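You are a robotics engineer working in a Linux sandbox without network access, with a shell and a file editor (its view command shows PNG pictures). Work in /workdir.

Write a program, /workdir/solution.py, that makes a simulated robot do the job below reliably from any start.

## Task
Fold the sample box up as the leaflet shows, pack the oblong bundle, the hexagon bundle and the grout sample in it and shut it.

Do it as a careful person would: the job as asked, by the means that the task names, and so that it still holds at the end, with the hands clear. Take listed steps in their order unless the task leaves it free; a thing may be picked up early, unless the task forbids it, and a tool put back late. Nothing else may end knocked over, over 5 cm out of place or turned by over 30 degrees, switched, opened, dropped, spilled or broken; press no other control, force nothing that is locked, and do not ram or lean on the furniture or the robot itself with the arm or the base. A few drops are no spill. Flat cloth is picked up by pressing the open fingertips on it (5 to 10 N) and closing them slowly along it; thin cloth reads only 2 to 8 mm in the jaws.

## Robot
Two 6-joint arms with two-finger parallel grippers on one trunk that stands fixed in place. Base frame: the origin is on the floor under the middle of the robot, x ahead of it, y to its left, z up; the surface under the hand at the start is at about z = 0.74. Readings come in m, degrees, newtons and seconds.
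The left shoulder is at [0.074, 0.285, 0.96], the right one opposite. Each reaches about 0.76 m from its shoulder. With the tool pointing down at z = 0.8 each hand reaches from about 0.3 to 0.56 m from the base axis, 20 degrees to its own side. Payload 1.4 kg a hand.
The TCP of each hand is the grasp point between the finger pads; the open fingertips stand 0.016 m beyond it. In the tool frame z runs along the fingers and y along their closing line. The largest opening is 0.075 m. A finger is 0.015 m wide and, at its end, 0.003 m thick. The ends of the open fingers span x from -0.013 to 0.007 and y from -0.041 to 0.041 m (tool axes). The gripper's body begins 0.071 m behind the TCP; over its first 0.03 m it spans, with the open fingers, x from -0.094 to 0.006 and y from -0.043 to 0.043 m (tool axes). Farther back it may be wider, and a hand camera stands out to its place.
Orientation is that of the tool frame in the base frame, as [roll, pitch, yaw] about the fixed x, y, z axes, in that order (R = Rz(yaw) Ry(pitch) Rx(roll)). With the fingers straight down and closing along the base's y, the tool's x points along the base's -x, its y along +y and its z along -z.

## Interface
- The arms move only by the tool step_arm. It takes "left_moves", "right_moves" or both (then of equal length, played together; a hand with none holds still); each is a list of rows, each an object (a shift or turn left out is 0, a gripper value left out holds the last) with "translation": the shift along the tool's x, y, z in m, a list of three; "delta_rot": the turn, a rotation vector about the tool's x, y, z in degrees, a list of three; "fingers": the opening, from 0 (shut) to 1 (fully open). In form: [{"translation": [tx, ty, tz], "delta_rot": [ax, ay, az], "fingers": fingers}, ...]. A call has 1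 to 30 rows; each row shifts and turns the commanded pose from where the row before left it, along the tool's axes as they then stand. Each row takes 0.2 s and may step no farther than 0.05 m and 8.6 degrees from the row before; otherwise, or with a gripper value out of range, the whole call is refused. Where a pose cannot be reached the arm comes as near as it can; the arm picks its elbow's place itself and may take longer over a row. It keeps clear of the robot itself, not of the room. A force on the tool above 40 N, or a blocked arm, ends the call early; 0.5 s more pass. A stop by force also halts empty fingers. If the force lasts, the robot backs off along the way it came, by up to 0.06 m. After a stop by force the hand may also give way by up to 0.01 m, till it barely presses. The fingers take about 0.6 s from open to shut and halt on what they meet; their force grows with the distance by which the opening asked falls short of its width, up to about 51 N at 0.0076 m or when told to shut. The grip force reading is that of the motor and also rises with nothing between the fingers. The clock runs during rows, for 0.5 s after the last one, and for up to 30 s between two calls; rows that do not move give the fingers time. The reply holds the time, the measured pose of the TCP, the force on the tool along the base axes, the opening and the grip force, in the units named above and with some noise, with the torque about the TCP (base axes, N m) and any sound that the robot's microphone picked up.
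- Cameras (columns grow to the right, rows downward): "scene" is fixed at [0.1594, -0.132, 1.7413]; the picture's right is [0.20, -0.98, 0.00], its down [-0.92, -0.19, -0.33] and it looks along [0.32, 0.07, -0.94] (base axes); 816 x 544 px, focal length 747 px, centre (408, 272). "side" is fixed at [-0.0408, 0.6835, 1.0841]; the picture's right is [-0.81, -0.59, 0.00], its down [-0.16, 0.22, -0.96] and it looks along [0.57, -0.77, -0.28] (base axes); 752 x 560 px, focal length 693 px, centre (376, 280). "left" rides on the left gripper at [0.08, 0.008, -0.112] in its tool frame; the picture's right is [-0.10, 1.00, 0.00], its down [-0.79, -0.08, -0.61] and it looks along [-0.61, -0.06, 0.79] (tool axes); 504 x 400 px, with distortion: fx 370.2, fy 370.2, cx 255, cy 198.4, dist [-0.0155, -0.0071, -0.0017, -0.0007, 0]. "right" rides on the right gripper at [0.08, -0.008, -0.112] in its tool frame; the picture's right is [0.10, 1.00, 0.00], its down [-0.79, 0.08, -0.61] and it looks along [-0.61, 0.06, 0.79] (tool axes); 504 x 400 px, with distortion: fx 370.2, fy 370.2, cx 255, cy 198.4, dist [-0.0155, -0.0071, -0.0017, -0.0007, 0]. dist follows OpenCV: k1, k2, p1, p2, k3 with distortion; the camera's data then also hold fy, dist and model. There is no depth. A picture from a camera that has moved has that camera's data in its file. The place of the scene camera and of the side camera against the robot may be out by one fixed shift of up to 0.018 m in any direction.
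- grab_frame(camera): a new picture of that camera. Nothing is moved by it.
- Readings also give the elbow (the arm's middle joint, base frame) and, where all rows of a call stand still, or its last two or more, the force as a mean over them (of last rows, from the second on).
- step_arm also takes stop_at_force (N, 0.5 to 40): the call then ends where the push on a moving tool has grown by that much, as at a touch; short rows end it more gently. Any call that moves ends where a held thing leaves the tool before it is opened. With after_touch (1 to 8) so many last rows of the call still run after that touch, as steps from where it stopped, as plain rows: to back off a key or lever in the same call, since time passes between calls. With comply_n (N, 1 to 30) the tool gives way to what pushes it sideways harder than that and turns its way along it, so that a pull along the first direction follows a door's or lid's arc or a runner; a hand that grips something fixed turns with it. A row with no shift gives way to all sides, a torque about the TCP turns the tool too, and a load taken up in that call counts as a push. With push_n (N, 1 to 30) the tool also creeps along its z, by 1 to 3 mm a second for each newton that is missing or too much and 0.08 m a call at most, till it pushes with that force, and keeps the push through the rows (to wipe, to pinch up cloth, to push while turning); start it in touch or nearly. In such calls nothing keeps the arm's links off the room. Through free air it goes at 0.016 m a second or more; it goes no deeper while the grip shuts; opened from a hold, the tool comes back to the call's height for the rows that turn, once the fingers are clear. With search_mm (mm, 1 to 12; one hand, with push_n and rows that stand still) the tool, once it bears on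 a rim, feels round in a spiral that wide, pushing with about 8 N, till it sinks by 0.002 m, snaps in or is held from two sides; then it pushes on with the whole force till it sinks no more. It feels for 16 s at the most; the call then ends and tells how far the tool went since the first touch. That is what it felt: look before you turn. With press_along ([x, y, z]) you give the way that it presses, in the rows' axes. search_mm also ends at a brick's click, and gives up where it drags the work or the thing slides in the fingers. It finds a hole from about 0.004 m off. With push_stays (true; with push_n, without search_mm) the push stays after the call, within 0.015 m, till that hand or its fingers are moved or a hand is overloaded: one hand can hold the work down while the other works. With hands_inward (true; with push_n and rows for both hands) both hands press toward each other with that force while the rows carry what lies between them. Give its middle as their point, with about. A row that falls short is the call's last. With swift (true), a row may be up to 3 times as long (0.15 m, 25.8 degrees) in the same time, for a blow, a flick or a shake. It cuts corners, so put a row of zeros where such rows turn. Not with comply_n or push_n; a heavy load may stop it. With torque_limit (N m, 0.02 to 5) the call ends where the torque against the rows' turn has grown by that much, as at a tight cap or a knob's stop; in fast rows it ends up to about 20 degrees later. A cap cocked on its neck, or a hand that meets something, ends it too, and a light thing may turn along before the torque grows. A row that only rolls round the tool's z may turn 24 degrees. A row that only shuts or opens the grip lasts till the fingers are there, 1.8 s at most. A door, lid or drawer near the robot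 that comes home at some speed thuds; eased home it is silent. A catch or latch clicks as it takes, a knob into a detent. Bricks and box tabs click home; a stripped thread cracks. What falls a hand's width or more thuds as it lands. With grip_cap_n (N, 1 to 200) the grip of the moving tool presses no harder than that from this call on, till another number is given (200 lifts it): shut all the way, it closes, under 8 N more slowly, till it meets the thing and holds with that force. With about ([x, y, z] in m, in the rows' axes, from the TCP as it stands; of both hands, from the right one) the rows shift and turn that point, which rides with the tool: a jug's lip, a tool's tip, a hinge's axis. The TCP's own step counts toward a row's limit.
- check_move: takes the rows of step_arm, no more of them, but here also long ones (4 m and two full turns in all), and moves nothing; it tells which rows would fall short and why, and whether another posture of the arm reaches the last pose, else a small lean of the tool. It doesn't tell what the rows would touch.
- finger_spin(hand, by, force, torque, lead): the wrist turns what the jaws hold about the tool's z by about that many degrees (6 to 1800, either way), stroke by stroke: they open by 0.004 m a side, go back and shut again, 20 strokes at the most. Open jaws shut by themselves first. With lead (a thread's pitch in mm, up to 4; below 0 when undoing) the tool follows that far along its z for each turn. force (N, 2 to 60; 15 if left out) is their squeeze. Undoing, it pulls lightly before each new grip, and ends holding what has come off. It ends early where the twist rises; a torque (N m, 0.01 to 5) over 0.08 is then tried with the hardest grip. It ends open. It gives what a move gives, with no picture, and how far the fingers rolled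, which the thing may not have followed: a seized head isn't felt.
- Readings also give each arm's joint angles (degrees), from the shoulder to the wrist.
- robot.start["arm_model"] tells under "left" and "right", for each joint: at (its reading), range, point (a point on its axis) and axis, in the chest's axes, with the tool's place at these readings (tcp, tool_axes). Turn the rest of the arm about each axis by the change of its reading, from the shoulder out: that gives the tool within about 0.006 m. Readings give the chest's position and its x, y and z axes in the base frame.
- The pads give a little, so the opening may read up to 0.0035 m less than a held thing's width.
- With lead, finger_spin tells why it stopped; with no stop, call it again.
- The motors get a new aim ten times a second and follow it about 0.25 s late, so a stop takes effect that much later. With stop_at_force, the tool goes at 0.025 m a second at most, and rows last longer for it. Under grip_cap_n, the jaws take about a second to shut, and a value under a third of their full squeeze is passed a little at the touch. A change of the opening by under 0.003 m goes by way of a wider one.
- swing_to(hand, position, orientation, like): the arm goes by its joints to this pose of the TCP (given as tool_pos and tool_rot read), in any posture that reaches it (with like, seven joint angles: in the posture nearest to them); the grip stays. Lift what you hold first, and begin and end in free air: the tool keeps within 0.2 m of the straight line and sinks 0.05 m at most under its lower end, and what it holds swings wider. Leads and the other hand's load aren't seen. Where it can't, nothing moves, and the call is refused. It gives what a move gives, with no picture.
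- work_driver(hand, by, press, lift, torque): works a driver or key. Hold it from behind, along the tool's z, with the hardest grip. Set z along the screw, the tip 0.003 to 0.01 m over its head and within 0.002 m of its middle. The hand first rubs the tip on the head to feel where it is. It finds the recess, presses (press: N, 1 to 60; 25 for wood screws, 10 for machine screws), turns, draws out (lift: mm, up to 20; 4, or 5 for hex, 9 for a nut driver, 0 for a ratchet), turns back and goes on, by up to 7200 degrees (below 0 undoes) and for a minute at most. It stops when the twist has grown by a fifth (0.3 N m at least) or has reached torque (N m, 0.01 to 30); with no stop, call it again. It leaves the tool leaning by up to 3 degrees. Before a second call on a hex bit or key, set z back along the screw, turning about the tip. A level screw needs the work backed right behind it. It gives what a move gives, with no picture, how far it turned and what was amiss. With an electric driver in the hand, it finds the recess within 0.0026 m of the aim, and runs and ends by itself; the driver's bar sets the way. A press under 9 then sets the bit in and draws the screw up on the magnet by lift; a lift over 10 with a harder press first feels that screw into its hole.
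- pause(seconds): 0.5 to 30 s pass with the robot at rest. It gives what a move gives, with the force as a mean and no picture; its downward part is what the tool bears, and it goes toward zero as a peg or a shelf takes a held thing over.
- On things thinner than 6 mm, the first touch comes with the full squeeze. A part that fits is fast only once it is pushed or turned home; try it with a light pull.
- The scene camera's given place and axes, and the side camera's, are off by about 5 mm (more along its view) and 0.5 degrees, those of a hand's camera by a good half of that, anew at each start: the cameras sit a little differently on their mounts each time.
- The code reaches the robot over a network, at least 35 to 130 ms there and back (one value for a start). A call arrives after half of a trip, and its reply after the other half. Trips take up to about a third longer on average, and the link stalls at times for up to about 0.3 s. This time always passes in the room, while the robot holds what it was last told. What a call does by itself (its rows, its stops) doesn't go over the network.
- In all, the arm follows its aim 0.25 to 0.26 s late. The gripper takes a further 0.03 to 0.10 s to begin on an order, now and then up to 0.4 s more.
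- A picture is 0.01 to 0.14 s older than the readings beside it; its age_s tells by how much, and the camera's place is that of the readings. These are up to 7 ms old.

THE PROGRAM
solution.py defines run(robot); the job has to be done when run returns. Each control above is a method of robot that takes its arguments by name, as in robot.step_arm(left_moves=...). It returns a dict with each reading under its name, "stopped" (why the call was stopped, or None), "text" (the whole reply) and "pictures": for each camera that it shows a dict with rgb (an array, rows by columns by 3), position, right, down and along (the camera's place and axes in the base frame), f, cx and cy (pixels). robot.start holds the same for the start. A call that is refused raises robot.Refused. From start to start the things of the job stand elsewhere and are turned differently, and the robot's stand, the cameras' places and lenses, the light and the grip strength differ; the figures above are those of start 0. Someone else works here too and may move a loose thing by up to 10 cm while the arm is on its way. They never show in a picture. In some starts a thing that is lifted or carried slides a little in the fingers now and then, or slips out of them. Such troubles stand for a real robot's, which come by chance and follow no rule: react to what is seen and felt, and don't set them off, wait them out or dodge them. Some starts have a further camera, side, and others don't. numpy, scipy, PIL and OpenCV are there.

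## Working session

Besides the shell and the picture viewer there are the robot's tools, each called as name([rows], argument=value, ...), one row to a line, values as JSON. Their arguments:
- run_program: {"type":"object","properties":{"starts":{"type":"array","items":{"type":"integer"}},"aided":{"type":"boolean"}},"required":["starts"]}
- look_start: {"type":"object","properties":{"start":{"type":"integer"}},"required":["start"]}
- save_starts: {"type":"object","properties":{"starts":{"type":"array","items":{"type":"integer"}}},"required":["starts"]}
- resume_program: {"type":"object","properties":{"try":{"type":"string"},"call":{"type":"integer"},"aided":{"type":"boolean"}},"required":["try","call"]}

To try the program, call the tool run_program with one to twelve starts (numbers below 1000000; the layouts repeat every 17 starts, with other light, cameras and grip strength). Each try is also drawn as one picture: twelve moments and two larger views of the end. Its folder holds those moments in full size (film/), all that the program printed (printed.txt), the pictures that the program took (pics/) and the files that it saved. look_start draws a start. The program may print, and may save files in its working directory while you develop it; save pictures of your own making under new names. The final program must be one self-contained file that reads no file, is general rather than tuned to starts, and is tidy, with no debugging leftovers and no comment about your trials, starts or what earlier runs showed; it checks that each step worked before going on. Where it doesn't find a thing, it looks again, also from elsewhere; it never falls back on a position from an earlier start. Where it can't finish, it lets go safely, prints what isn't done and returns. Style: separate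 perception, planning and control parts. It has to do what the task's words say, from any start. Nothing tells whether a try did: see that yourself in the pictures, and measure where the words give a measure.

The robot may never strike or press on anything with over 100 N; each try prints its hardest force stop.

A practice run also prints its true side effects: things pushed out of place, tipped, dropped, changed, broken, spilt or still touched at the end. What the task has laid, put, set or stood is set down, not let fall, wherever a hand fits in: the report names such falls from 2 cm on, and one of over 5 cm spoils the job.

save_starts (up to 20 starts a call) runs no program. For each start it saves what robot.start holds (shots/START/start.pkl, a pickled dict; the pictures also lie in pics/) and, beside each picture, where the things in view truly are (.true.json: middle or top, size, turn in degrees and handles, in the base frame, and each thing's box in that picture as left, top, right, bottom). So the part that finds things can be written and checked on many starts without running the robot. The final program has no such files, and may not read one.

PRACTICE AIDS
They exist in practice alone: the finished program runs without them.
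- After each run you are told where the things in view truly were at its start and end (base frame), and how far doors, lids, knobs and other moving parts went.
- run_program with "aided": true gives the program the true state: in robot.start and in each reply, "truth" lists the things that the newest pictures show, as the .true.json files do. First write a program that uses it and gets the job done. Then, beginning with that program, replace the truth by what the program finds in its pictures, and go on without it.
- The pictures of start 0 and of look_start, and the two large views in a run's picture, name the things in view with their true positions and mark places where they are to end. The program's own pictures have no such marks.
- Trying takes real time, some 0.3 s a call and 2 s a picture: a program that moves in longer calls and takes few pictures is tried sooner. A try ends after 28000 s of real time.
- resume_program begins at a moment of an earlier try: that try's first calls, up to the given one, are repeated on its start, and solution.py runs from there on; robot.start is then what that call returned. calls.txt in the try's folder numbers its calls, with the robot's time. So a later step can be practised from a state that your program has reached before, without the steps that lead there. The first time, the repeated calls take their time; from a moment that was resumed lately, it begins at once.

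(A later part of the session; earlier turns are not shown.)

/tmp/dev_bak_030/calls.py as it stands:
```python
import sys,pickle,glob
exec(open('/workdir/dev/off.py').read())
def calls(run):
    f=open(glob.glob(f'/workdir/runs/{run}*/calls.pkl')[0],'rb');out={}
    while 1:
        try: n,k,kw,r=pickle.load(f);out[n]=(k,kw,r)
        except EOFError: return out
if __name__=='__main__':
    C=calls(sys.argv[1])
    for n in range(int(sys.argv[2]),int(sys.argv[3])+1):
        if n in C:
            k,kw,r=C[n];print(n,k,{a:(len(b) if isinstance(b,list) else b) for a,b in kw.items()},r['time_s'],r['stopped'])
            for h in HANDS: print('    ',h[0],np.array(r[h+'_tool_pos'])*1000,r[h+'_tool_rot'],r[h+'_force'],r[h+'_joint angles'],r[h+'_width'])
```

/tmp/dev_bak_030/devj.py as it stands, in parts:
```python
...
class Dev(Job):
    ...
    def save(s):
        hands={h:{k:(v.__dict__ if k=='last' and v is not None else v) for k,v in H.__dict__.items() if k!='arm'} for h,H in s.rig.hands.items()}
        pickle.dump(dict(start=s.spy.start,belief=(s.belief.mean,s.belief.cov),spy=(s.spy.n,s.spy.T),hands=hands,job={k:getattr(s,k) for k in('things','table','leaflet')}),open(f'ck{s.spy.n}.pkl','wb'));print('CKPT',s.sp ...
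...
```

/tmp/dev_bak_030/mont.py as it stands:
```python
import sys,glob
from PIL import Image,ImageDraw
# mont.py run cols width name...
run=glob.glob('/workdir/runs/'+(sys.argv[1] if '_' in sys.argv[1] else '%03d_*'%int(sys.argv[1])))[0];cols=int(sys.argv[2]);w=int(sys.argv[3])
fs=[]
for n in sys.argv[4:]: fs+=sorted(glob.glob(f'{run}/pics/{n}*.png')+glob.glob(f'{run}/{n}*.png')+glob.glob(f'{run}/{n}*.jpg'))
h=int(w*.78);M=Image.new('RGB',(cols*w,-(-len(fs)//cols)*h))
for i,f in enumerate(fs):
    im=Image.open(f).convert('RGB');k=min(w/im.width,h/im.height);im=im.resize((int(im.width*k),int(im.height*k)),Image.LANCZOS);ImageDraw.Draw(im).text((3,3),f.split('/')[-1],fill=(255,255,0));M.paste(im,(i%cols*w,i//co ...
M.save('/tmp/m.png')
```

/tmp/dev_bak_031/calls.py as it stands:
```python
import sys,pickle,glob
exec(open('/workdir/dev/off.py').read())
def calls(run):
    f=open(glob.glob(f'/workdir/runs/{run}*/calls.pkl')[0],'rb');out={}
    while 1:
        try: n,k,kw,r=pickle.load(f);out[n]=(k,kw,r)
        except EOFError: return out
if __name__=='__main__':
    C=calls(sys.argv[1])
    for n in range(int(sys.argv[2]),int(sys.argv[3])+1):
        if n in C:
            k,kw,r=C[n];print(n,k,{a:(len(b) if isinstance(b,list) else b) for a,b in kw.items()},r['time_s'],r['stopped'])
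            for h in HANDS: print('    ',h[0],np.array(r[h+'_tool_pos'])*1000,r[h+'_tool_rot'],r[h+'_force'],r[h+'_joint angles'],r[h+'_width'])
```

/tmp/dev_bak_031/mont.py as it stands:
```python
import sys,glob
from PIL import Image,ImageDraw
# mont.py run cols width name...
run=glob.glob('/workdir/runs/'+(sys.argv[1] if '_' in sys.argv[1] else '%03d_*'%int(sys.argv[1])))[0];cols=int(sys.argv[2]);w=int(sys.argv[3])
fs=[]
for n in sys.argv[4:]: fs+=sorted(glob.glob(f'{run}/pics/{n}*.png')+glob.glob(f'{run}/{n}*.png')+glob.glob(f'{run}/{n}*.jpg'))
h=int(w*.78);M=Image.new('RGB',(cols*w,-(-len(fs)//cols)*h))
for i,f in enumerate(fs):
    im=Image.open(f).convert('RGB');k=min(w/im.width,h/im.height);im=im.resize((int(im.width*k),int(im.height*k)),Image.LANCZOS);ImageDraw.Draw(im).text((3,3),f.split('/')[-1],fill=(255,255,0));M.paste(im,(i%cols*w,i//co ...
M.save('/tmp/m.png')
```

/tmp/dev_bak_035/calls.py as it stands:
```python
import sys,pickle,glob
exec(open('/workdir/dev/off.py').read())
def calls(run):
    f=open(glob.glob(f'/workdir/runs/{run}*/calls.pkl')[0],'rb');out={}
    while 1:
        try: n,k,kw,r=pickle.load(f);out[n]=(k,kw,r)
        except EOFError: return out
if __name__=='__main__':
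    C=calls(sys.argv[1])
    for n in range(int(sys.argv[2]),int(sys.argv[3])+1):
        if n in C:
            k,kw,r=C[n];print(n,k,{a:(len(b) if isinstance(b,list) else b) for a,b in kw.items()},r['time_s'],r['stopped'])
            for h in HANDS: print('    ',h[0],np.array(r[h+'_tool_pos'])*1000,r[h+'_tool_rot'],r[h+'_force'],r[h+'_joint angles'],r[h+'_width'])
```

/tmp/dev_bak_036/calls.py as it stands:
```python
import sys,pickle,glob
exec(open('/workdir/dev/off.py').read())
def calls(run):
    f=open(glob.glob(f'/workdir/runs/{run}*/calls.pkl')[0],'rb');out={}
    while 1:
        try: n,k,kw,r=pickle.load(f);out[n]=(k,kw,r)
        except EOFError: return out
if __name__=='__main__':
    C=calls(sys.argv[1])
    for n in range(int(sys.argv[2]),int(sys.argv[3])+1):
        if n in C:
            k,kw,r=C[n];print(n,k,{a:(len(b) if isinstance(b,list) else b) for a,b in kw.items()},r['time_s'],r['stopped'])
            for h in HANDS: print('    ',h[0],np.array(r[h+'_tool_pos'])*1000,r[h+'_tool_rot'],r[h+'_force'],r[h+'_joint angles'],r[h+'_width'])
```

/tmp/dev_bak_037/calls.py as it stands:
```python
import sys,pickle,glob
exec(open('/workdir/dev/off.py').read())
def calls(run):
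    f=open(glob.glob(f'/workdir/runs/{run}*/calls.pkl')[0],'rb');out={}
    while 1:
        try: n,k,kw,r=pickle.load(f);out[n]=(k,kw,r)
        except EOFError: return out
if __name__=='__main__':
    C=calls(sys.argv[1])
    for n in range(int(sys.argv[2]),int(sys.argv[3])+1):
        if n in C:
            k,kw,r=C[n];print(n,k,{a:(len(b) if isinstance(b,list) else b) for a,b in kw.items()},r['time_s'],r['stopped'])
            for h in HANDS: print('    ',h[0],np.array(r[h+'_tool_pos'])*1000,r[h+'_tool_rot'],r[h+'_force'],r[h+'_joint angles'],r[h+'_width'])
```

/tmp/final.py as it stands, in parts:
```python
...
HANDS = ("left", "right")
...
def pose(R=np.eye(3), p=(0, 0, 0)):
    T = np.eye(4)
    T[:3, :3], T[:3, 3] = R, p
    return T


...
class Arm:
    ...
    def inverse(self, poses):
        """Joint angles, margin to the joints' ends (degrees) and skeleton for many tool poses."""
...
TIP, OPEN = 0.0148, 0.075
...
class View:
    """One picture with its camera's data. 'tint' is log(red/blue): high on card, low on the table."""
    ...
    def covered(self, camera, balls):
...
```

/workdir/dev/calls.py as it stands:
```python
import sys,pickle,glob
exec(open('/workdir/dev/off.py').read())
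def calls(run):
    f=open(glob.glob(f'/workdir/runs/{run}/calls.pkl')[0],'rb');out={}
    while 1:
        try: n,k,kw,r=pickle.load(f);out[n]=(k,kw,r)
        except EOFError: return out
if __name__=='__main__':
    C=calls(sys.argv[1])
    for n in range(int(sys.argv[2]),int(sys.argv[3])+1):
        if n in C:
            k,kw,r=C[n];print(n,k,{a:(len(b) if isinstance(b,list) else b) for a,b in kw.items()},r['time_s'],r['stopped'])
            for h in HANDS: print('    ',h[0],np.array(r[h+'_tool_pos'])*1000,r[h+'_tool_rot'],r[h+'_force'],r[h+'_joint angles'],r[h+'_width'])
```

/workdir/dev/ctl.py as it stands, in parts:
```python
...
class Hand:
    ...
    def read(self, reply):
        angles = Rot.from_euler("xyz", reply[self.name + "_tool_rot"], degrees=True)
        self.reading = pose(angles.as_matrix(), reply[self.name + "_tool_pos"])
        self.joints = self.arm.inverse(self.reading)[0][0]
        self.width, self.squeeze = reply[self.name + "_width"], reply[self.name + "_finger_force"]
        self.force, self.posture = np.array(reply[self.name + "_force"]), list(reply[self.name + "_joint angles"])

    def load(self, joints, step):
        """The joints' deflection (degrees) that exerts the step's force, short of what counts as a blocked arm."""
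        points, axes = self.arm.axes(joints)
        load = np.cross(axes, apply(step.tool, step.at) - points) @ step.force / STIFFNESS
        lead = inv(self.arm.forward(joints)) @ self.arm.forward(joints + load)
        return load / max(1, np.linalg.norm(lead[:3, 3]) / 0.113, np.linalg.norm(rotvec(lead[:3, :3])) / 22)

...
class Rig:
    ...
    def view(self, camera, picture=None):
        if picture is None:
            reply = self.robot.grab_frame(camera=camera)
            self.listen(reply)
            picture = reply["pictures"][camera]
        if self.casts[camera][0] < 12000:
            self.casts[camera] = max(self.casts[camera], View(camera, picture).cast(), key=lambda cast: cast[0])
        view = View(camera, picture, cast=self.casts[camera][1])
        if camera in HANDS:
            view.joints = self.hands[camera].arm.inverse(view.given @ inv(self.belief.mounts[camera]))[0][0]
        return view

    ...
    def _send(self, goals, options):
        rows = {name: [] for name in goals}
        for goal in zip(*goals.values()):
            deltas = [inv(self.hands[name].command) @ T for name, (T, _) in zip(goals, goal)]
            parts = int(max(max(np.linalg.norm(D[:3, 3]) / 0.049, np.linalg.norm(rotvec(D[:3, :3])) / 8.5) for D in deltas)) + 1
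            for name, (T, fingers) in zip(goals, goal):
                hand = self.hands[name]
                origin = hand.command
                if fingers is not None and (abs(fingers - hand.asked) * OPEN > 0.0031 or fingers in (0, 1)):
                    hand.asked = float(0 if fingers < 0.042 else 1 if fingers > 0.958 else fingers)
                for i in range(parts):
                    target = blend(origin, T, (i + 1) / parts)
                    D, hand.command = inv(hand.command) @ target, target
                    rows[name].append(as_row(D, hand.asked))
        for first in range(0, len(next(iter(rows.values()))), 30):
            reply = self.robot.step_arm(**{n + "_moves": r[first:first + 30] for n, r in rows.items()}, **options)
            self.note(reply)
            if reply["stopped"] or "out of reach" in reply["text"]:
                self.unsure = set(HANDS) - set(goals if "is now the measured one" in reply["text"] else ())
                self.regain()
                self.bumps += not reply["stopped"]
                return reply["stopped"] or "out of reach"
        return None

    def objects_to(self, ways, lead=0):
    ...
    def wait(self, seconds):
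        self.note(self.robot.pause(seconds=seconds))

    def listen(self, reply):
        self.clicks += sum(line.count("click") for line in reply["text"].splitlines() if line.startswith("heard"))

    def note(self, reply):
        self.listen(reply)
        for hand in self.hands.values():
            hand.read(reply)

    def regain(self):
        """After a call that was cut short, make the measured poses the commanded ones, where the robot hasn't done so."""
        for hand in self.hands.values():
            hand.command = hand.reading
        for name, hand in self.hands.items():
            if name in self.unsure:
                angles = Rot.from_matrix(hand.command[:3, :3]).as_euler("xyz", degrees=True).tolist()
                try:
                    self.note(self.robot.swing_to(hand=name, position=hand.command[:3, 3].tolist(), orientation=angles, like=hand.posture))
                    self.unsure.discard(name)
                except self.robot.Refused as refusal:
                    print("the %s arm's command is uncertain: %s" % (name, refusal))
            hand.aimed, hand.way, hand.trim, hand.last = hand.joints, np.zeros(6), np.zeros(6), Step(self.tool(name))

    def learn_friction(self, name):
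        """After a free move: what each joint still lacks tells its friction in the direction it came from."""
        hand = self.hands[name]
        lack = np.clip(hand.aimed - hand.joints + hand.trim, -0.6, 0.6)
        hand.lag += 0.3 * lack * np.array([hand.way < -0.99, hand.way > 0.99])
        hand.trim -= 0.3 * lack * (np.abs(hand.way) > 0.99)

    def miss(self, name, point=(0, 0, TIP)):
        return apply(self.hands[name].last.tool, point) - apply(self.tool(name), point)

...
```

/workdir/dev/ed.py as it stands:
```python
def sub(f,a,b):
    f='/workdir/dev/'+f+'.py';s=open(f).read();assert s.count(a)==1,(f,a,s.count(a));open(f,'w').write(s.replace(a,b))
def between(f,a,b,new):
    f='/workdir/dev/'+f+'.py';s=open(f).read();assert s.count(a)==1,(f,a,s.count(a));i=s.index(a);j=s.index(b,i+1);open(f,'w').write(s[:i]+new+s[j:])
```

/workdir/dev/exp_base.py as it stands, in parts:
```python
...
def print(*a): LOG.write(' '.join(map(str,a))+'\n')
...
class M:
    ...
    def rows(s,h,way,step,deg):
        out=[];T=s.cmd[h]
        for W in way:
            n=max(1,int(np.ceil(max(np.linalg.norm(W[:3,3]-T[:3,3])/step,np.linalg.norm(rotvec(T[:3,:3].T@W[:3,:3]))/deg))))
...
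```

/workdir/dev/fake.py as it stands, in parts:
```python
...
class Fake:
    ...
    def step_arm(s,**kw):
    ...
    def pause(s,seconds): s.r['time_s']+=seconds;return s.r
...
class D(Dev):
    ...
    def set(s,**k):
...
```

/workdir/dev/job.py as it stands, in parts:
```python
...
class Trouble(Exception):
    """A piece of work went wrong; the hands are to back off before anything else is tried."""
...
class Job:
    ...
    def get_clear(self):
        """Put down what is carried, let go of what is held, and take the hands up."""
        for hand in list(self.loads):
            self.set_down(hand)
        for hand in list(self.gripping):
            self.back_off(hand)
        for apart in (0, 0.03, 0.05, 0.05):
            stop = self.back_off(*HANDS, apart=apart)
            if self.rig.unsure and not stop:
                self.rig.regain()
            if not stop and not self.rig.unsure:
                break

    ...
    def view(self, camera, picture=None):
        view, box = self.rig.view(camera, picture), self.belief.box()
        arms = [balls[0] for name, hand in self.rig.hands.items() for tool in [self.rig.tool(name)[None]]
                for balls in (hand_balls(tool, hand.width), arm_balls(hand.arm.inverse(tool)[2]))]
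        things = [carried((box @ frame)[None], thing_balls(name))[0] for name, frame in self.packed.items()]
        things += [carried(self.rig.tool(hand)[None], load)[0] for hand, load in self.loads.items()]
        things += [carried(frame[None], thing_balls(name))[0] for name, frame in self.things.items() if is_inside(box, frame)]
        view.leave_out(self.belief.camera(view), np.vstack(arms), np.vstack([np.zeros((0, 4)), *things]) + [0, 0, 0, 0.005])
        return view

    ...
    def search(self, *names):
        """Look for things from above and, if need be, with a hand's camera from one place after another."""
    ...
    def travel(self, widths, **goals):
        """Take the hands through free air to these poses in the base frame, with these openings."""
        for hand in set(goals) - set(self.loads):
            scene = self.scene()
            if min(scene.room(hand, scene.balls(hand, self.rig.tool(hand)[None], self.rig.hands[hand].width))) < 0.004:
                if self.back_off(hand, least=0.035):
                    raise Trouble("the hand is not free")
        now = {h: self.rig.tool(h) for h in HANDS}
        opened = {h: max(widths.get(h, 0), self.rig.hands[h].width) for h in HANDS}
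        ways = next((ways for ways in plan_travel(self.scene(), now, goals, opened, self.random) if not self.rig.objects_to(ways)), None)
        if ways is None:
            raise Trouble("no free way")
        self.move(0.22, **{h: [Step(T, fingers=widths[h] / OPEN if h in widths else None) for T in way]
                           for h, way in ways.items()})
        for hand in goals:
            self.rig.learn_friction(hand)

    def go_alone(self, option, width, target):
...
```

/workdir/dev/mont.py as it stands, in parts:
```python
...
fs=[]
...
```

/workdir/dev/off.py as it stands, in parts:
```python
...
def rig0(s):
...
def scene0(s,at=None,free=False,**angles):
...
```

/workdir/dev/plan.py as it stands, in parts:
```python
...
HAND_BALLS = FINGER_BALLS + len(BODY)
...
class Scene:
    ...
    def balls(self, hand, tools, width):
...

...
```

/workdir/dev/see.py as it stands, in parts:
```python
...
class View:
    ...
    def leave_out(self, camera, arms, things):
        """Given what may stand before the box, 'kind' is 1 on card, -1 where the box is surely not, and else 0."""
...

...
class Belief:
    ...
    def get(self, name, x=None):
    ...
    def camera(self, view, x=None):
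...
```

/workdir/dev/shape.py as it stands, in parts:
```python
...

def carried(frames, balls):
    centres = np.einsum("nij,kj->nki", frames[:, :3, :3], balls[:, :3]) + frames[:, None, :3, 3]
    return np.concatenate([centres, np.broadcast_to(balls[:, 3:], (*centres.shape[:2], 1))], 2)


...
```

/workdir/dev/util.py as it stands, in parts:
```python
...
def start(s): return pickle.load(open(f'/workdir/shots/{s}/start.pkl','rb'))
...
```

```bash
cd /workdir; grep -m1 ">> 102" runs/049_start123/log.txt; python3 dev/calls.py 049_start123 101 104 | grep -v "^ *l " | cut -c1-200; grep -h "^  >> [0-9]* \['stopped (" runs/04*/log.txt | cut -c1-220 | head -5; python3 dev/mont.py 049_start123 3 440 o0107_s o0107_l o0143_l o0200_s o0200_l o0217_s
```

```text
  >> 102 ['stopped (right hand): the force on the tool passed its limit at 40 N (the readings are from after the stop); the commanded pose is now the measured one']
101 step_arm {'right_moves': 7} 126.4 None
     r [380.8 -59.9 773.1] [-150.0, 7.8, -98.8] [1.8, 1.0, 21.6] [48.8, 34.7, 0.0, 117.1, 5.0, 111.1, -34.7] 0.0617
102 pause {'seconds': 3} 127.7 stopped (right hand): the force on the tool passed its limit at 40 N (the readings are from after the stop); the commanded pose is now the measured one
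     r [391.7 -58.8 778.4] [-147.0, 8.0, -98.7] [2.0, -0.2, -0.1] [48.6, 34.9, 0.0, 116.7, 3.2, 113.3, -35.6] 0.0533
103 step_arm {'right_moves': 6, 'grip_cap_n': 200} 129.5 None
     r [432.8 -25.2 857.3] [-133.9, 16.6, -94.7] [-1.3, -1.1, -1.7] [49.1, 27.7, 0.0, 114.7, -3.8, 117.7, -39.7] 0.0749
104 step_arm {'right_moves': 3, 'grip_cap_n': 200} 130.8 None
     r [439.2 -26.8 889. ] [-152.1, 16.8, -97.2] [-0.7, -0.8, 0.1] [43.1, 27.0, 0.0, 97.4, 25.3, 101.3, -38.5] 0.0749
  >> 102 ['stopped (right hand): the force on the tool passed its limit at 40 N (the readings are from after the stop); the commanded pose is now the measured one']
```

View /tmp/m.png

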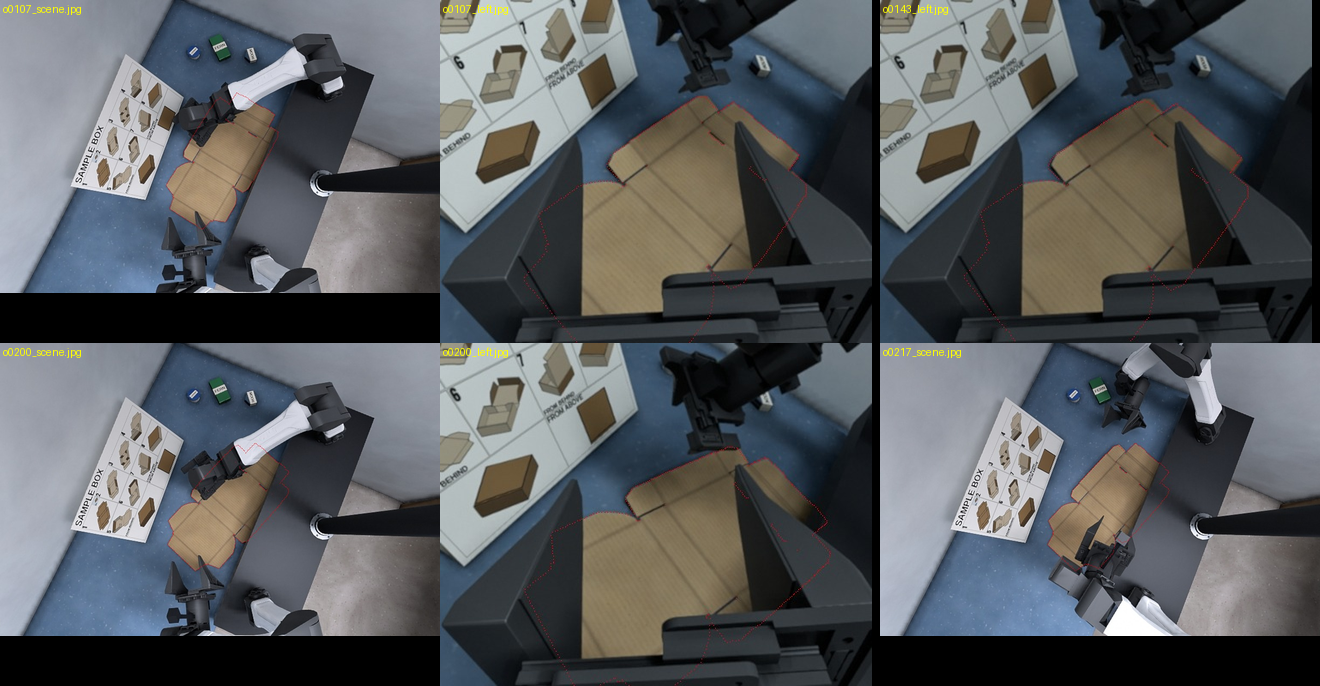

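```bash
cd /workdir/dev; sed -n '/def leave_out/,/^$/p' see.py; sed -n '/^def plan_travel/,$p' plan.py; python3 calls.py 049_start123 803 803 | cut -c1-170; cat > an13.py <<'E'
import sys,re
exec(open('/workdir/dev/calls.py').read().split("if __name__")[0])
run,N=sys.argv[1],int(sys.argv[2]);C=calls(run);rig=rig0(0);sc=scene0(0);cmd={h:None for h in HANDS};log=open(f'/workdir/runs/{run}/log.txt').read()
def gap(T):
    b=[sc.balls(h,T[h][None],OPEN)[0] for h in HANDS];d=np.linalg.norm(b[0][:,None,:3]-b[1][None,:,:3],axis=2)-b[0][:,None,3]-b[1][None,:,3];i,j=np.unravel_index(d.argmin(),d.shape)
    return '%d(%d,%d)'%(1000*d.min(),i-HAND_BALLS,j-HAND_BALLS)
for n in sorted(C):
    k,kw,r=C[n];m=re.search(rf">> {n} (.*)",log);txt=m.group(1) if m else '';W={}
    for h in HANDS:
        H=rig.hands[h]
        if 'left_tool_pos' in r: H.read(r)
        W[h]=[]
        for row in kw.get(h+'_moves',[]) if cmd[h] is not None else []:
            cmd[h]=cmd[h]@pose(Rot.from_rotvec(row['delta_rot'],degrees=True).as_matrix(),row['translation']);W[h].append(cmd[h])
        if n==N: print(h,len(W[h]),'cmd',(1000*cmd[h][:3,3]).round(),H.arm.inverse(cmd[h])[0].round(),'read',H.joints.round(),'\n',H.arm.inverse(np.array(W[h][::4]))[0].round().tolist())
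        if cmd[h] is None or r.get('stopped') or k=='swing_to' or 'out of reach' in txt: cmd[h]=H.reading
    if n==N: print([gap(dict(zip(HANDS,T))) for T in list(zip(*W.values()))[::3]],gap({h:rig.hands[h].reading for h in HANDS}));break
E
python3 an13.py 049_start123 803
```

```text
    def leave_out(self, camera, arms, things):
        """Given what may stand before the box, 'kind' is 1 on card, -1 where the box is surely not, and else 0."""
        arms, things = self.covered(camera, arms), self.covered(camera, things)
        self.arms = arms
        blue = ~self.card & ~things & (self.tint < -0.28)
        self.table = blue & ~arms
        self.kind = np.float32(self.card) - (blue & (self.light > 4.2) | ~self.card & ~things & ~arms & ((self.light > 4.0) | (self.tint < -0.15)))

def plan_travel(scene, now, goals, widths, random):
    """Some routes, each of equally long lists of poses, that take the hands to their goals clear of everything."""
    joints = {h: [scene.arms[h].inverse(T)[0][0] for T in (now[h], goals.get(h, now[h]))] for h in HANDS}

    def sample(ways):
        stations = [dict(zip(HANDS, pair)) for pair in zip(*(ways[h] for h in HANDS))]
        tools = {h: [now[h]] for h in HANDS}
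        for a, b in zip(stations, stations[1:]):
            count = int(max(np.abs(a[h] - b[h]).max() for h in HANDS) / 5) + 1
            for h in HANDS:
                tools[h] += [scene.arms[h].forward(a[h] + (b[h] - a[h]) * (i + 1) / count) for i in range(count)]
        return {h: np.array(tools[h]) for h in HANDS}

    def room(tools):
        balls = {h: scene.balls(h, tools[h], widths[h]) for h in HANDS}
        between = np.array([ball_gaps(a[::2], b[::2]) for a, b in zip(*balls.values())]) - 0.025 - scene.wary
        rooms = [between] + [value for h in HANDS for value in scene.room(h, balls[h])]
        return min((values - min(0.02, values[0] - 0.003, values[-1] - 0.003)).min() for values in rooms)

    def detour(h, spread):
        a, b = joints[h]
        out = np.sign(BASES[h][1]) * np.sign(scene.arms[h].axis[0, 2])
        via = (a + b) / 2 + spread * (np.array([22 * out, -14, -2, 8, 0, 0]) + random.normal(size=6) * [18, 12, 14, 18, 20, 30])
        return np.clip(via, *(scene.arms[h].range + [10, -10]).T)

    def round_about(a, via, b):
        return [a, np.r_[0.8 * a[0] + 0.2 * b[0], via[1:]], np.r_[0.2 * a[0] + 0.8 * b[0], via[1:]], b]

    tight, given = [], 0
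    for attempt in range(150):
        (a, b), (c, d) = joints.values()
        if attempt < 3:
            ways = [([a, b], [c, d]), ([a, b, b], [c, c, d]), ([a, a, b], [c, d, d])][attempt]
        else:
            u, v = (detour(h, min(0.3 + attempt / 40, 1.5)) for h in HANDS)
            ways = [([a, u, b], [c, v, d]), ([a, u, u, b], [c, c, d, d]), ([a, a, b, b], [c, v, v, d]),
                    ([a, u, b], [c, (c + d) / 2, d]), ([a, (a + b) / 2, b], [c, v, d]),
                    (round_about(a, u, b), [c, d, d, d]), ([a, b, b, b], round_about(c, v, d))][attempt % 7]
        tools = sample(dict(zip(HANDS, ways)))
        spare, route = room(tools), {h: list(tools[h][1:]) for h in HANDS}
        if spare >= 0:
            yield route
            given += 1
            if given == 6:
                return
        elif spare > -0.012:
            tight.append((spare, route))
    yield from (route for _, route in sorted(tight, key=lambda pair: -pair[0])[:4])
803 step_arm {'left_moves': 30, 'right_moves': 30} 1040.7 stopped in row 30 (left hand): the arm was blocked (arm near the other arm); the commanded pose is now the measu
     l [288.3  90.6 846.4] [-177.5, 8.1, 106.5] [0.0, 0.2, 0.1] [43.2, 18.1, 0.0, 114.2, 42.0, 83.7, -30.1] 0.0748
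     r [284.3 -81.  916.6] [158.3, -0.3, -157.4] [-0.7, -0.4, -0.2] [31.8, 16.1, 0.0, 103.5, 57.0, 68.6, 10.0] 0.0748
left 30 cmd [295.  84. 838.] [[ 47.  19. 116.  39.  88. -40.]] read [ 43.  18. 114.  42.  84. -30.] 
 [[-0.0, 10.0, 102.0, 73.0, 22.0, 103.0], [6.0, 11.0, 104.0, 68.0, 31.0, 83.0], [13.0, 12.0, 105.0, 64.0, 40.0, 63.0], [19.0, 14.0, 107.0, 59.0, 49.0, 44.0], [26.0, 15.0, 109.0, 54.0, 58.0, 24.0], [32.0, 16.0, 111.0, 49.0, 67.0, 4.0], [39.0, 17.0, 113.0, 44.0, 77.0, -16.0], [45.0, 18.0, 115.0, 40.0, 86.0, -35.0]]
right 30 cmd [284. -75. 937.] [[ 31.  15. 102.  59.  67.  16.]] read [ 32.  16. 103.  57.  69.  10.] 
 [[40.0, 26.0, 107.0, 46.0, 90.0, -58.0], [39.0, 24.0, 106.0, 48.0, 87.0, -48.0], [38.0, 23.0, 105.0, 50.0, 84.0, -38.0], [36.0, 21.0, 104.0, 52.0, 80.0, -28.0], [35.0, 19.0, 104.0, 53.0, 77.0, -17.0], [34.0, 18.0, 103.0, 55.0, 74.0, -7.0], [33.0, 16.0, 102.0, 57.0, 71.0, 3.0], [31.0, 15.0, 102.0, 59.0, 68.0, 13.0]]
['133(-66,14)', '95(-62,14)', '72(-62,14)', '78(-62,14)', '59(-64,-18)', '67(-44,-9)', '62(-28,-9)', '53(-20,-9)', '45(-20,-35)', '36(-11,-65)'] 38(-11,-59)
```

```bash
cd /workdir/dev; python3 - <<'E'
exec(open('/workdir/dev/ed.py').read())
sub('ctl','''            reply = self.robot.step_arm(**{n + "_moves": r[first:first + 30] for n, r in rows.items()}, **options)
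            self.note(reply)
            if reply["stopped"] or "out of reach" in reply["text"]:
                self.unsure = set(HANDS) - set(goals if "is now the measured one" in reply["text"] else ())
                self.regain()
                self.bumps += not reply["stopped"]
                return reply["stopped"] or "out of reach"
        return None
''','''            stop = self.heed(self.robot.step_arm(**{n + "_moves": r[first:first + 30] for n, r in rows.items()}, **options), goals)
            if stop:
                return stop
        return None

    def heed(self, reply, moved=()):
        """Take in the reply to a call that moved these hands. Tells why it was cut short, if it was."""
        self.note(reply)
        stop = reply["stopped"] or ("out of reach" if "out of reach" in reply["text"] else None)
        if stop:
            self.bumps += not reply["stopped"]
            self.regain(set(HANDS) - set(moved if "is now the measured one" in reply["text"] else ()))
        return stop
''')
sub('ctl','''        self.note(self.robot.pause(seconds=seconds))
''','''        self.heed(self.robot.pause(seconds=seconds))
''')
sub('ctl','''    def regain(self):
        """After a call that was cut short, make the measured poses the commanded ones, where the robot hasn't done so."""
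''','''    def regain(self, unsure):
        """Make the measured poses the commanded ones; for the hands that aren't unsure, the robot has done so already."""
        self.unsure = set(unsure)
''')
sub('ctl','''            self.listen(reply)
            picture =''','''            (self.heed if reply.get("stopped") else self.listen)(reply)
            picture =''')
sub('job','self.rig.regain()','self.rig.regain(self.rig.unsure)')
sub('job','''        for hand in goals:
            self.rig.learn_friction(hand)
''','''        if max(np.linalg.norm(self.rig.miss(hand)) for hand in ways) > 0.03:
            self.rig.regain(HANDS)
            raise Trouble("a hand is not where it was sent")
        for hand in goals:
            self.rig.learn_friction(hand)
''')
sub('job','''        view.leave_out(self.belief.camera(view), np.vstack(arms),''','''        view.leave_out(self.belief.camera(view), np.vstack([*arms, TRUNK_EDGE]),''')
sub('shape','''

def carried(''','''TRUNK_EDGE = np.array([(x, y, 0.865, 0.035) for x in (0.08, 0.13) for y in np.linspace(-0.42, 0.42, 29)])


def carried(''')
E
sed -n '/^BODY/,/^def carried/p' shape.py; sed -n '/def covered/,/^$/p' see.py; grep -n "unsure" ctl.py job.py | grep -v belief; python3 - <<'E'
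import pickle
r=pickle.load(open('/workdir/shots/0/start.pkl','rb'));print(r.keys())
E
grep -n "grab_frame" -A4 fake.py | head -12
```

```text
BODY = np.array([(x, y, -80, 15) for x in (-81, -44, -7) for y in (-32, 0, 32)] +
                [(-85, y, -62, 11) for y in (-30, 0, 30)] +
                [(-44, 0, -105, 33), (-44, 0, -135, 33), (-44, 0, -168, 40),
                 (0, 0, -104, 10), (20, 0, -106, 10), (40, 0, -108, 10), (60, 0, -110, 10), (82, 0, -114, 22)]) / 1000
TRUNK_EDGE = np.array([(x, y, 0.865, 0.035) for x in (0.08, 0.13) for y in np.linspace(-0.42, 0.42, 29)])


def carried(frames, balls):
    def covered(self, camera, balls):
        pixels, depth = self.project(camera, balls[:, :3])
        mask = np.zeros(self.card.shape, np.uint8)
        for centre, far, radius in zip(pixels, depth, balls[:, 3]):
            if far > 0.02:
                cv2.circle(mask, tuple(centre.astype(int).tolist()), int(self.f * (1.2 * radius + 0.006 * far) / far) + 2, 1, -1)
        return cv2.morphologyEx(mask, cv2.MORPH_CLOSE, np.ones((17, 17))) > 0

ctl.py:84:        self.clicks, self.bumps, self.unsure = 0, 0, set()
ctl.py:181:    def regain(self, unsure):
ctl.py:182:        """Make the measured poses the commanded ones; for the hands that aren't unsure, the robot has done so already."""
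ctl.py:183:        self.unsure = set(unsure)
ctl.py:187:            if name in self.unsure:
ctl.py:191:                    self.unsure.discard(name)
job.py:78:            if self.rig.unsure and not stop:
job.py:79:                self.rig.regain(self.rig.unsure)
job.py:80:            if not stop and not self.rig.unsure:
dict_keys(['stopped', 'text', 'time_s', 'left_tool_pos', 'left_tool_rot', 'left_force', 'left_wrist_torque', 'left_width', 'left_finger_force', 'left_joint angles', 'left_elbow', 'right_tool_pos', 'right_tool_rot', 'right_force', 'right_wrist_torque', 'right_width', 'right_finger_force', 'right_joint angles', 'right_elbow', 'chest position', 'chest axes', 'pictures', 'arm_model'])
22:    def grab_frame(s,camera): return dict(text='time_s: 0',pictures=s.start['pictures'])
23-class D(Dev):
24-    def look(s,*c):
25-        for k in s.belief.unsure(2): s.set(**{k:s.belief.angle(k)})
26-        if s.lifting and len(c)==2 and s.spy.n>s.lifting[1]+8: s.set(**({s.lifting[0]:16} if s.lifting[0]!='front' else dict(top=6,inner=15)))
```

```bash
cd /workdir/dev; cat > an14.py <<'E'
import sys,gzip
exec(open('/workdir/dev/calls.py').read().split("if __name__")[0])
C=calls('049_start123');print([(n,sorted(r)[:30]) for n,(k,kw,r) in C.items() if k=='grab_frame'][:1], sum(k=='grab_frame' for k,_,_ in C.values()))
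import json
from PIL import Image
ims=[]
for f in ('049_start123/pics/*_scene.png','049_start119/pics/*_scene.png','049_start124/pics/*_scene.png'):
    f=sorted(glob.glob('/workdir/runs/'+f),key=lambda f:int(f.split('/')[-1].split('_')[0]))[22];p=json.load(open(f[:-3]+'json'));p['rgb']=np.array(Image.open(f).convert('RGB'));v=View('scene',p)
    m=v.covered(v.given,TRUNK_EDGE);im=p['rgb'].copy();im[m]=im[m]*.7+[70,0,0];ims.append(cv2.resize(im,(480,320)))
Image.fromarray(np.hstack(ims)).save('/tmp/m.png')
E
python3 an14.py
```

```text
[] 0
```

View /tmp/m.png

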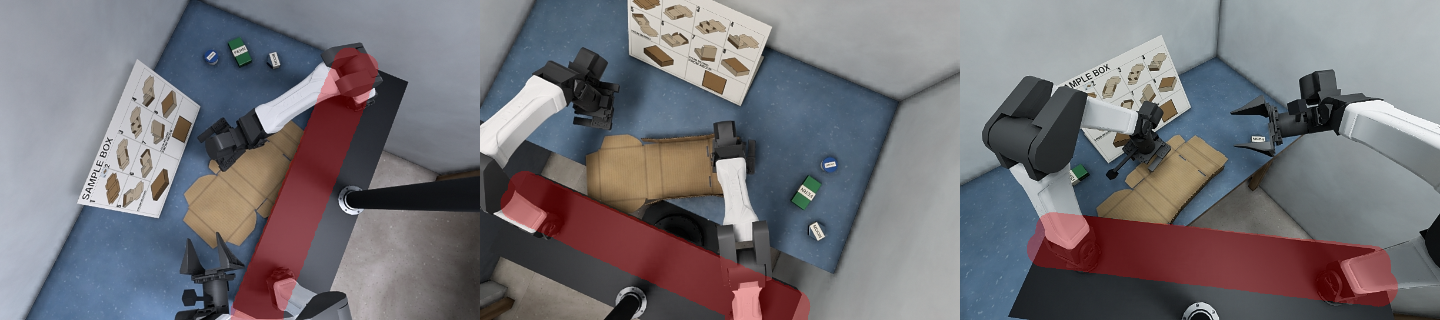

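```bash
cd /workdir/dev; python3 - <<'E'
exec(open('/workdir/dev/ed.py').read())
sub('ctl','''            (self.heed if reply.get("stopped") else self.listen)(reply)
''','''            self.listen(reply)
''')
E
./mk.sh; timeout 500 ./fk.sh 3 12 | grep -v "^carry" | tail -4; mkdir -p ../bak/050; cp kin.py model.py shape.py see.py track.py place.py plan.py ctl.py job.py ../bak/050/
```

```text
DONE shutting the lid 689 t=1072 cpu=44
DONE shutting the lid 672 t=1032 cpu=45
```

run_program(starts=[128,129,130,131,132,133,134,135,136,137,138,140], aided=true)

```text
start 128: the program ran to its end; ended at 1227 s after 1057 calls; force stops 2, the hardest at 40 N; side effects: none; picture: runs/050_start128/film.png
truly, at the start (base frame, m): sample box middle [0.431, -0.001, 0.741], turned 9.0 degrees; oblong bundle middle [0.42, -0.293, 0.75], turned 106.0 degrees; sample box inside top [0.43, 0.001, 0.743], turned 9.0 degrees; hexagon bundle middle [0.314, -0.195, 0.75], turned 2.0 degrees; grout sample middle [0.696, -0.176, 0.755], turned 122.0 degrees; sample box left front ear middle [0.333, -0.126, 0.741], turned to -0.0 degrees (shut 90.0, open 0.0); sample box left back ear middle [0.298, 0.086, 0.741], turned to 0.0 degrees (shut 90.0, open 0.0); sample box inner wall middle [0.457, -0.163, 0.741], turned to -0.0 degrees (shut 90.0, open 0.0); sample box wall top middle [0.453, -0.135, 0.741], turned to -0.0 degrees (shut 90.0, open 0.0); sample box left side middle [0.315, -0.02, 0.741], turned to 0.0 degrees (shut 90.0, open 0.0); sample box front wall middle [0.448, -0.106, 0.741], turned to -0.0 degrees (shut 90.0, open 0.0); sample box left lid wing middle [0.291, 0.192, 0.741], turned to 0.0 degrees (shut 90.0, open 0.0); sample box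 back wall middle [0.413, 0.105, 0.741], turned to -0.0 degrees (shut 90.0, open 0.0); sample box lid middle [0.397, 0.206, 0.741], turned to 0.0 degrees (shut 90.0, open 0.0); sample box right front ear middle [0.564, -0.088, 0.741], turned to -0.0 degrees (shut 90.0, open 0.0); sample box lid flap middle [0.381, 0.302, 0.741], turned to 0.0 degrees (shut 90.0, open 0.0)
truly, at the end (base frame, m): sample box middle [0.455, -0.09, 0.741], turned 3.0 degrees; oblong bundle middle [0.49, -0.077, 0.753], turned 92.0 degrees; sample box inside top [0.455, -0.088, 0.743], turned 3.0 degrees; hexagon bundle middle [0.417, -0.052, 0.753], turned 23.0 degrees; grout sample middle [0.422, -0.111, 0.758], turned 166.0 degrees; sample box wall top middle [0.458, -0.168, 0.793], turned to 88.7 degrees (shut 90.0, open 0.0); sample box lid middle [0.454, -0.083, 0.792], turned to 92.7 degrees (shut 90.0, open 0.0); sample box lid flap middle [0.458, -0.16, 0.771], turned to 87.0 degrees (shut 90.0, open 0.0); sample box inner wall middle [0.458, -0.164, 0.768], turned to 90.5 degrees (shut 90.0, open 0.0); sample box front wall middle [0.458, -0.172, 0.767], turned to 89.4 degrees (shut 90.0, open 0.0); sample box left front ear middle [0.396, -0.171, 0.767], turned to 89.6 degrees (shut 90.0, open 0.0); sample box right front ear middle [0.521, -0.165, 0.767], turned to 89.6 degrees (shut 90.0, open 0.0); sample box left lid wing middle [0.372, -0.09, 0.773], turned to 101.8 degrees (shut 90.0, open 0.0); sample box left side middle [0.363, -0.094, 0.767], turned to 90.3 degrees (shut 90.0, open 0.0); sample box right lid wing middle [0.539, -0.082, 0.773], turned to 97.9 degrees (shut 90.0, open 0.0); sample box right side middle [0.546, -0.086, 0.767], turned to 89.3 degrees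 (shut 90.0, open 0.0)
truly, parts that move: sample box left front ear turns from 90 (shut) to 0 (open) degrees: -0 at the start, -68.7 to 150.4 on the way, 89.6 at the end; sample box left back ear turns from 90 (shut) to 0 (open) degrees: 0 at the start, -68.6 to 149.7 on the way, 89.5 at the end; sample box inner wall turns from 90 (shut) to 0 (open) degrees: -0 at the start, -0 to 110.1 on the way, 90.5 at the end; sample box wall top turns from 90 (shut) to 0 (open) degrees: -0 at the start, -0 to 95.9 on the way, 88.7 at the end; sample box left side turns from 90 (shut) to 0 (open) degrees: 0 at the start, 0 to 158.1 on the way, 90.3 at the end; sample box front wall turns from 90 (shut) to 0 (open) degrees: -0 at the start, -0.4 to 90.5 on the way, 89.4 at the end; sample box left lid wing turns from 90 (shut) to 0 (open) degrees: 0 at the start, 0 to 170.6 on the way, 101.8 at the end; sample box back wall turns from 90 (shut) to 0 (open) degrees: -0 at the start, -2.3 to 90.5 on the way, 87.6 at the end

start 129: the program ran to its end; ended at 763 s after 649 calls; force stops 0; side effects: none; picture: runs/050_start129/film.png
truly, at the start (base frame, m): sample box middle [0.37, 0.226, 0.741], turned 5.0 degrees; oblong bundle middle [0.485, -0.237, 0.75], turned 25.0 degrees; sample box inside top [0.369, 0.227, 0.743], turned 5.0 degrees; hexagon bundle middle [0.308, -0.148, 0.75], turned 164.0 degrees; grout sample middle [0.247, 0.006, 0.755], turned 98.0 degrees; sample box left front ear middle [0.262, 0.109, 0.741], turned to -0.0 degrees (shut 90.0, open 0.0); sample box front wall middle [0.378, 0.119, 0.741], turned to -0.0 degrees (shut 90.0, open 0.0); sample box left side middle [0.253, 0.216, 0.741], turned to 0.0 degrees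 (shut 90.0, open 0.0); sample box wall top middle [0.381, 0.09, 0.741], turned to -0.0 degrees (shut 90.0, open 0.0); sample box inner wall middle [0.383, 0.062, 0.741], turned to -0.0 degrees (shut 90.0, open 0.0); sample box left back ear middle [0.244, 0.322, 0.741], turned to 0.0 degrees (shut 90.0, open 0.0); sample box right front ear middle [0.495, 0.128, 0.741], turned to -0.0 degrees (shut 90.0, open 0.0); sample box back wall middle [0.361, 0.333, 0.741], turned to -0.0 degrees (shut 90.0, open 0.0); sample box right side middle [0.486, 0.235, 0.741], turned to 0.0 degrees (shut 90.0, open 0.0); sample box right back ear middle [0.477, 0.342, 0.741], turned to 0.0 degrees (shut 90.0, open 0.0); sample box left lid wing middle [0.246, 0.429, 0.741], turned to 0.0 degrees (shut 90.0, open 0.0)
truly, at the end (base frame, m): sample box middle [0.432, 0.042, 0.741], turned 23.0 degrees; oblong bundle middle [0.532, -0.314, 0.751], turned 41.0 degrees; sample box inside top [0.431, 0.044, 0.743], turned 23.0 degrees; hexagon bundle middle [0.367, -0.317, 0.75], turned 142.0 degrees; grout sample middle [0.44, -0.255, 0.755], turned 38.0 degrees; sample box back wall middle [0.391, 0.141, 0.741], turned to -0.0 degrees (shut 90.0, open 0.0); sample box right back ear middle [0.479, 0.177, 0.767], turned to -1.6 degrees (shut 90.0, open 0.0); sample box left front ear middle [0.366, -0.101, 0.75], turned to 0.1 degrees (shut 90.0, open 0.0); sample box left back ear middle [0.284, 0.096, 0.75], turned to 0.8 degrees (shut 90.0, open 0.0); sample box right side middle [0.519, 0.079, 0.767], turned to 82.7 degrees (shut 90.0, open 0.0); sample box left side middle [0.325, -0.002, 0.75], turned to 18.3 degrees (shut 90.0, open 0.0); sample box lid middle [0.352, 0.235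, 0.741], turned to 0.0 degrees (shut 90.0, open 0.0); sample box left lid wing middle [0.252, 0.198, 0.742], turned to 0.0 degrees (shut 90.0, open 0.0); sample box front wall middle [0.473, -0.057, 0.742], turned to 0.0 degrees (shut 90.0, open 0.0); sample box wall top middle [0.484, -0.084, 0.742], turned to -0.1 degrees (shut 90.0, open 0.0); sample box right lid wing middle [0.449, 0.279, 0.742], turned to 0.1 degrees (shut 90.0, open 0.0)
truly, parts that move: sample box left front ear turns from 90 (shut) to 0 (open) degrees: -0 at the start, -0 to 0.3 on the way, 0.1 at the end; sample box front wall turns from 90 (shut) to 0 (open) degrees: -0 at the start, -0 to 0.4 on the way, 0 at the end; sample box left side turns from 90 (shut) to 0 (open) degrees: 0 at the start, -0.3 to 40.7 on the way, 18.3 at the end; sample box wall top turns from 90 (shut) to 0 (open) degrees: -0 at the start, -0.1 to -0 on the way, -0.1 at the end; sample box inner wall turns from 90 (shut) to 0 (open) degrees: -0 at the start, -0 to -0 on the way, -0 at the end; sample box left back ear turns from 90 (shut) to 0 (open) degrees: 0 at the start, 0 to 1.4 on the way, 0.8 at the end; sample box right front ear turns from 90 (shut) to 0 (open) degrees: -0 at the start, -16 to 0.2 on the way, -1.6 at the end; sample box back wall turns from 90 (shut) to 0 (open) degrees: -0 at the start, -0 to 0.8 on the way, -0 at the end

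start 130: the program ran to its end; ended at 1230 s after 1042 calls; force stops 0; side effects: none; picture: runs/050_start130/film.png
truly, at the start (base frame, m): sample box middle [0.436, 0.076, 0.741], turned 16.0 degrees; oblong bundle middle [0.489, -0.234, 0.75], turned -14.0 degrees; sample box inside top [0.435, 0.078, 0.743], turned 16.0 degrees; hexagon bundle middle [0.333, -0.143, 0.75], turned 58.0 degrees; grout sample middle [0.676, -0.193, 0.755], turned -45.0 degrees; sample box left side middle [0.323, 0.044, 0.741], turned to 0.0 degrees (shut 90.0, open 0.0); sample box left back ear middle [0.294, 0.147, 0.741], turned to 0.0 degrees (shut 90.0, open 0.0); sample box back wall middle [0.406, 0.179, 0.741], turned to -0.0 degrees (shut 90.0, open 0.0); sample box left front ear middle [0.353, -0.059, 0.741], turned to -0.0 degrees (shut 90.0, open 0.0); sample box left lid wing middle [0.275, 0.251, 0.741], turned to 0.0 degrees (shut 90.0, open 0.0); sample box front wall middle [0.465, -0.027, 0.741], turned to -0.0 degrees (shut 90.0, open 0.0); sample box lid middle [0.379, 0.277, 0.741], turned to 0.0 degrees (shut 90.0, open 0.0); sample box wall top middle [0.473, -0.055, 0.741], turned to -0.0 degrees (shut 90.0, open 0.0); sample box right side middle [0.548, 0.108, 0.741], turned to 0.0 degrees (shut 90.0, open 0.0); sample box right back ear middle [0.519, 0.211, 0.741], turned to 0.0 degrees (shut 90.0, open 0.0); sample box inner wall middle [0.481, -0.082, 0.741], turned to -0.0 degrees (shut 90.0, open 0.0)
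truly, at the end (base frame, m): sample box middle [0.459, -0.099, 0.741], turned 1.0 degrees; oblong bundle middle [0.493, -0.09, 0.753], turned 90.0 degrees; sample box inside top [0.459, -0.097, 0.743], turned 1.0 degrees; hexagon bundle middle [0.423, -0.062, 0.753], turned 80.0 degrees; grout sample middle [0.425, -0.12, 0.758], turned 84.0 degrees; sample box wall top middle [0.46, -0.178, 0.792], turned to 90.7 degrees (shut 90.0, open 0.0); sample box lid middle [0.459, -0.092, 0.792], turned to 92.8 degrees (shut 90.0, open 0.0); sample box lid flap middle [0.46, -0.169, 0.77], turned to 86.9 degrees (shut 90.0, open 0.0); sample box inner wall middle [0.46, -0.174, 0.767], turned to 88.5 degrees (shut 90.0, open 0.0); sample box front wall middle [0.46, -0.181, 0.767], turned to 89.4 degrees (shut 90.0, open 0.0); sample box left front ear middle [0.398, -0.178, 0.767], turned to 89.6 degrees (shut 90.0, open 0.0); sample box right front ear middle [0.522, -0.177, 0.767], turned to 89.6 degrees (shut 90.0, open 0.0); sample box left lid wing middle [0.375, -0.096, 0.773], turned to 100.2 degrees (shut 90.0, open 0.0); sample box left side middle [0.367, -0.1, 0.767], turned to 89.7 degrees (shut 90.0, open 0.0); sample box right lid wing middle [0.542, -0.094, 0.772], turned to 99.8 degrees (shut 90.0, open 0.0); sample box right side middle [0.551, -0.098, 0.767], turned to 89.3 degrees (shut 90.0, open 0.0)
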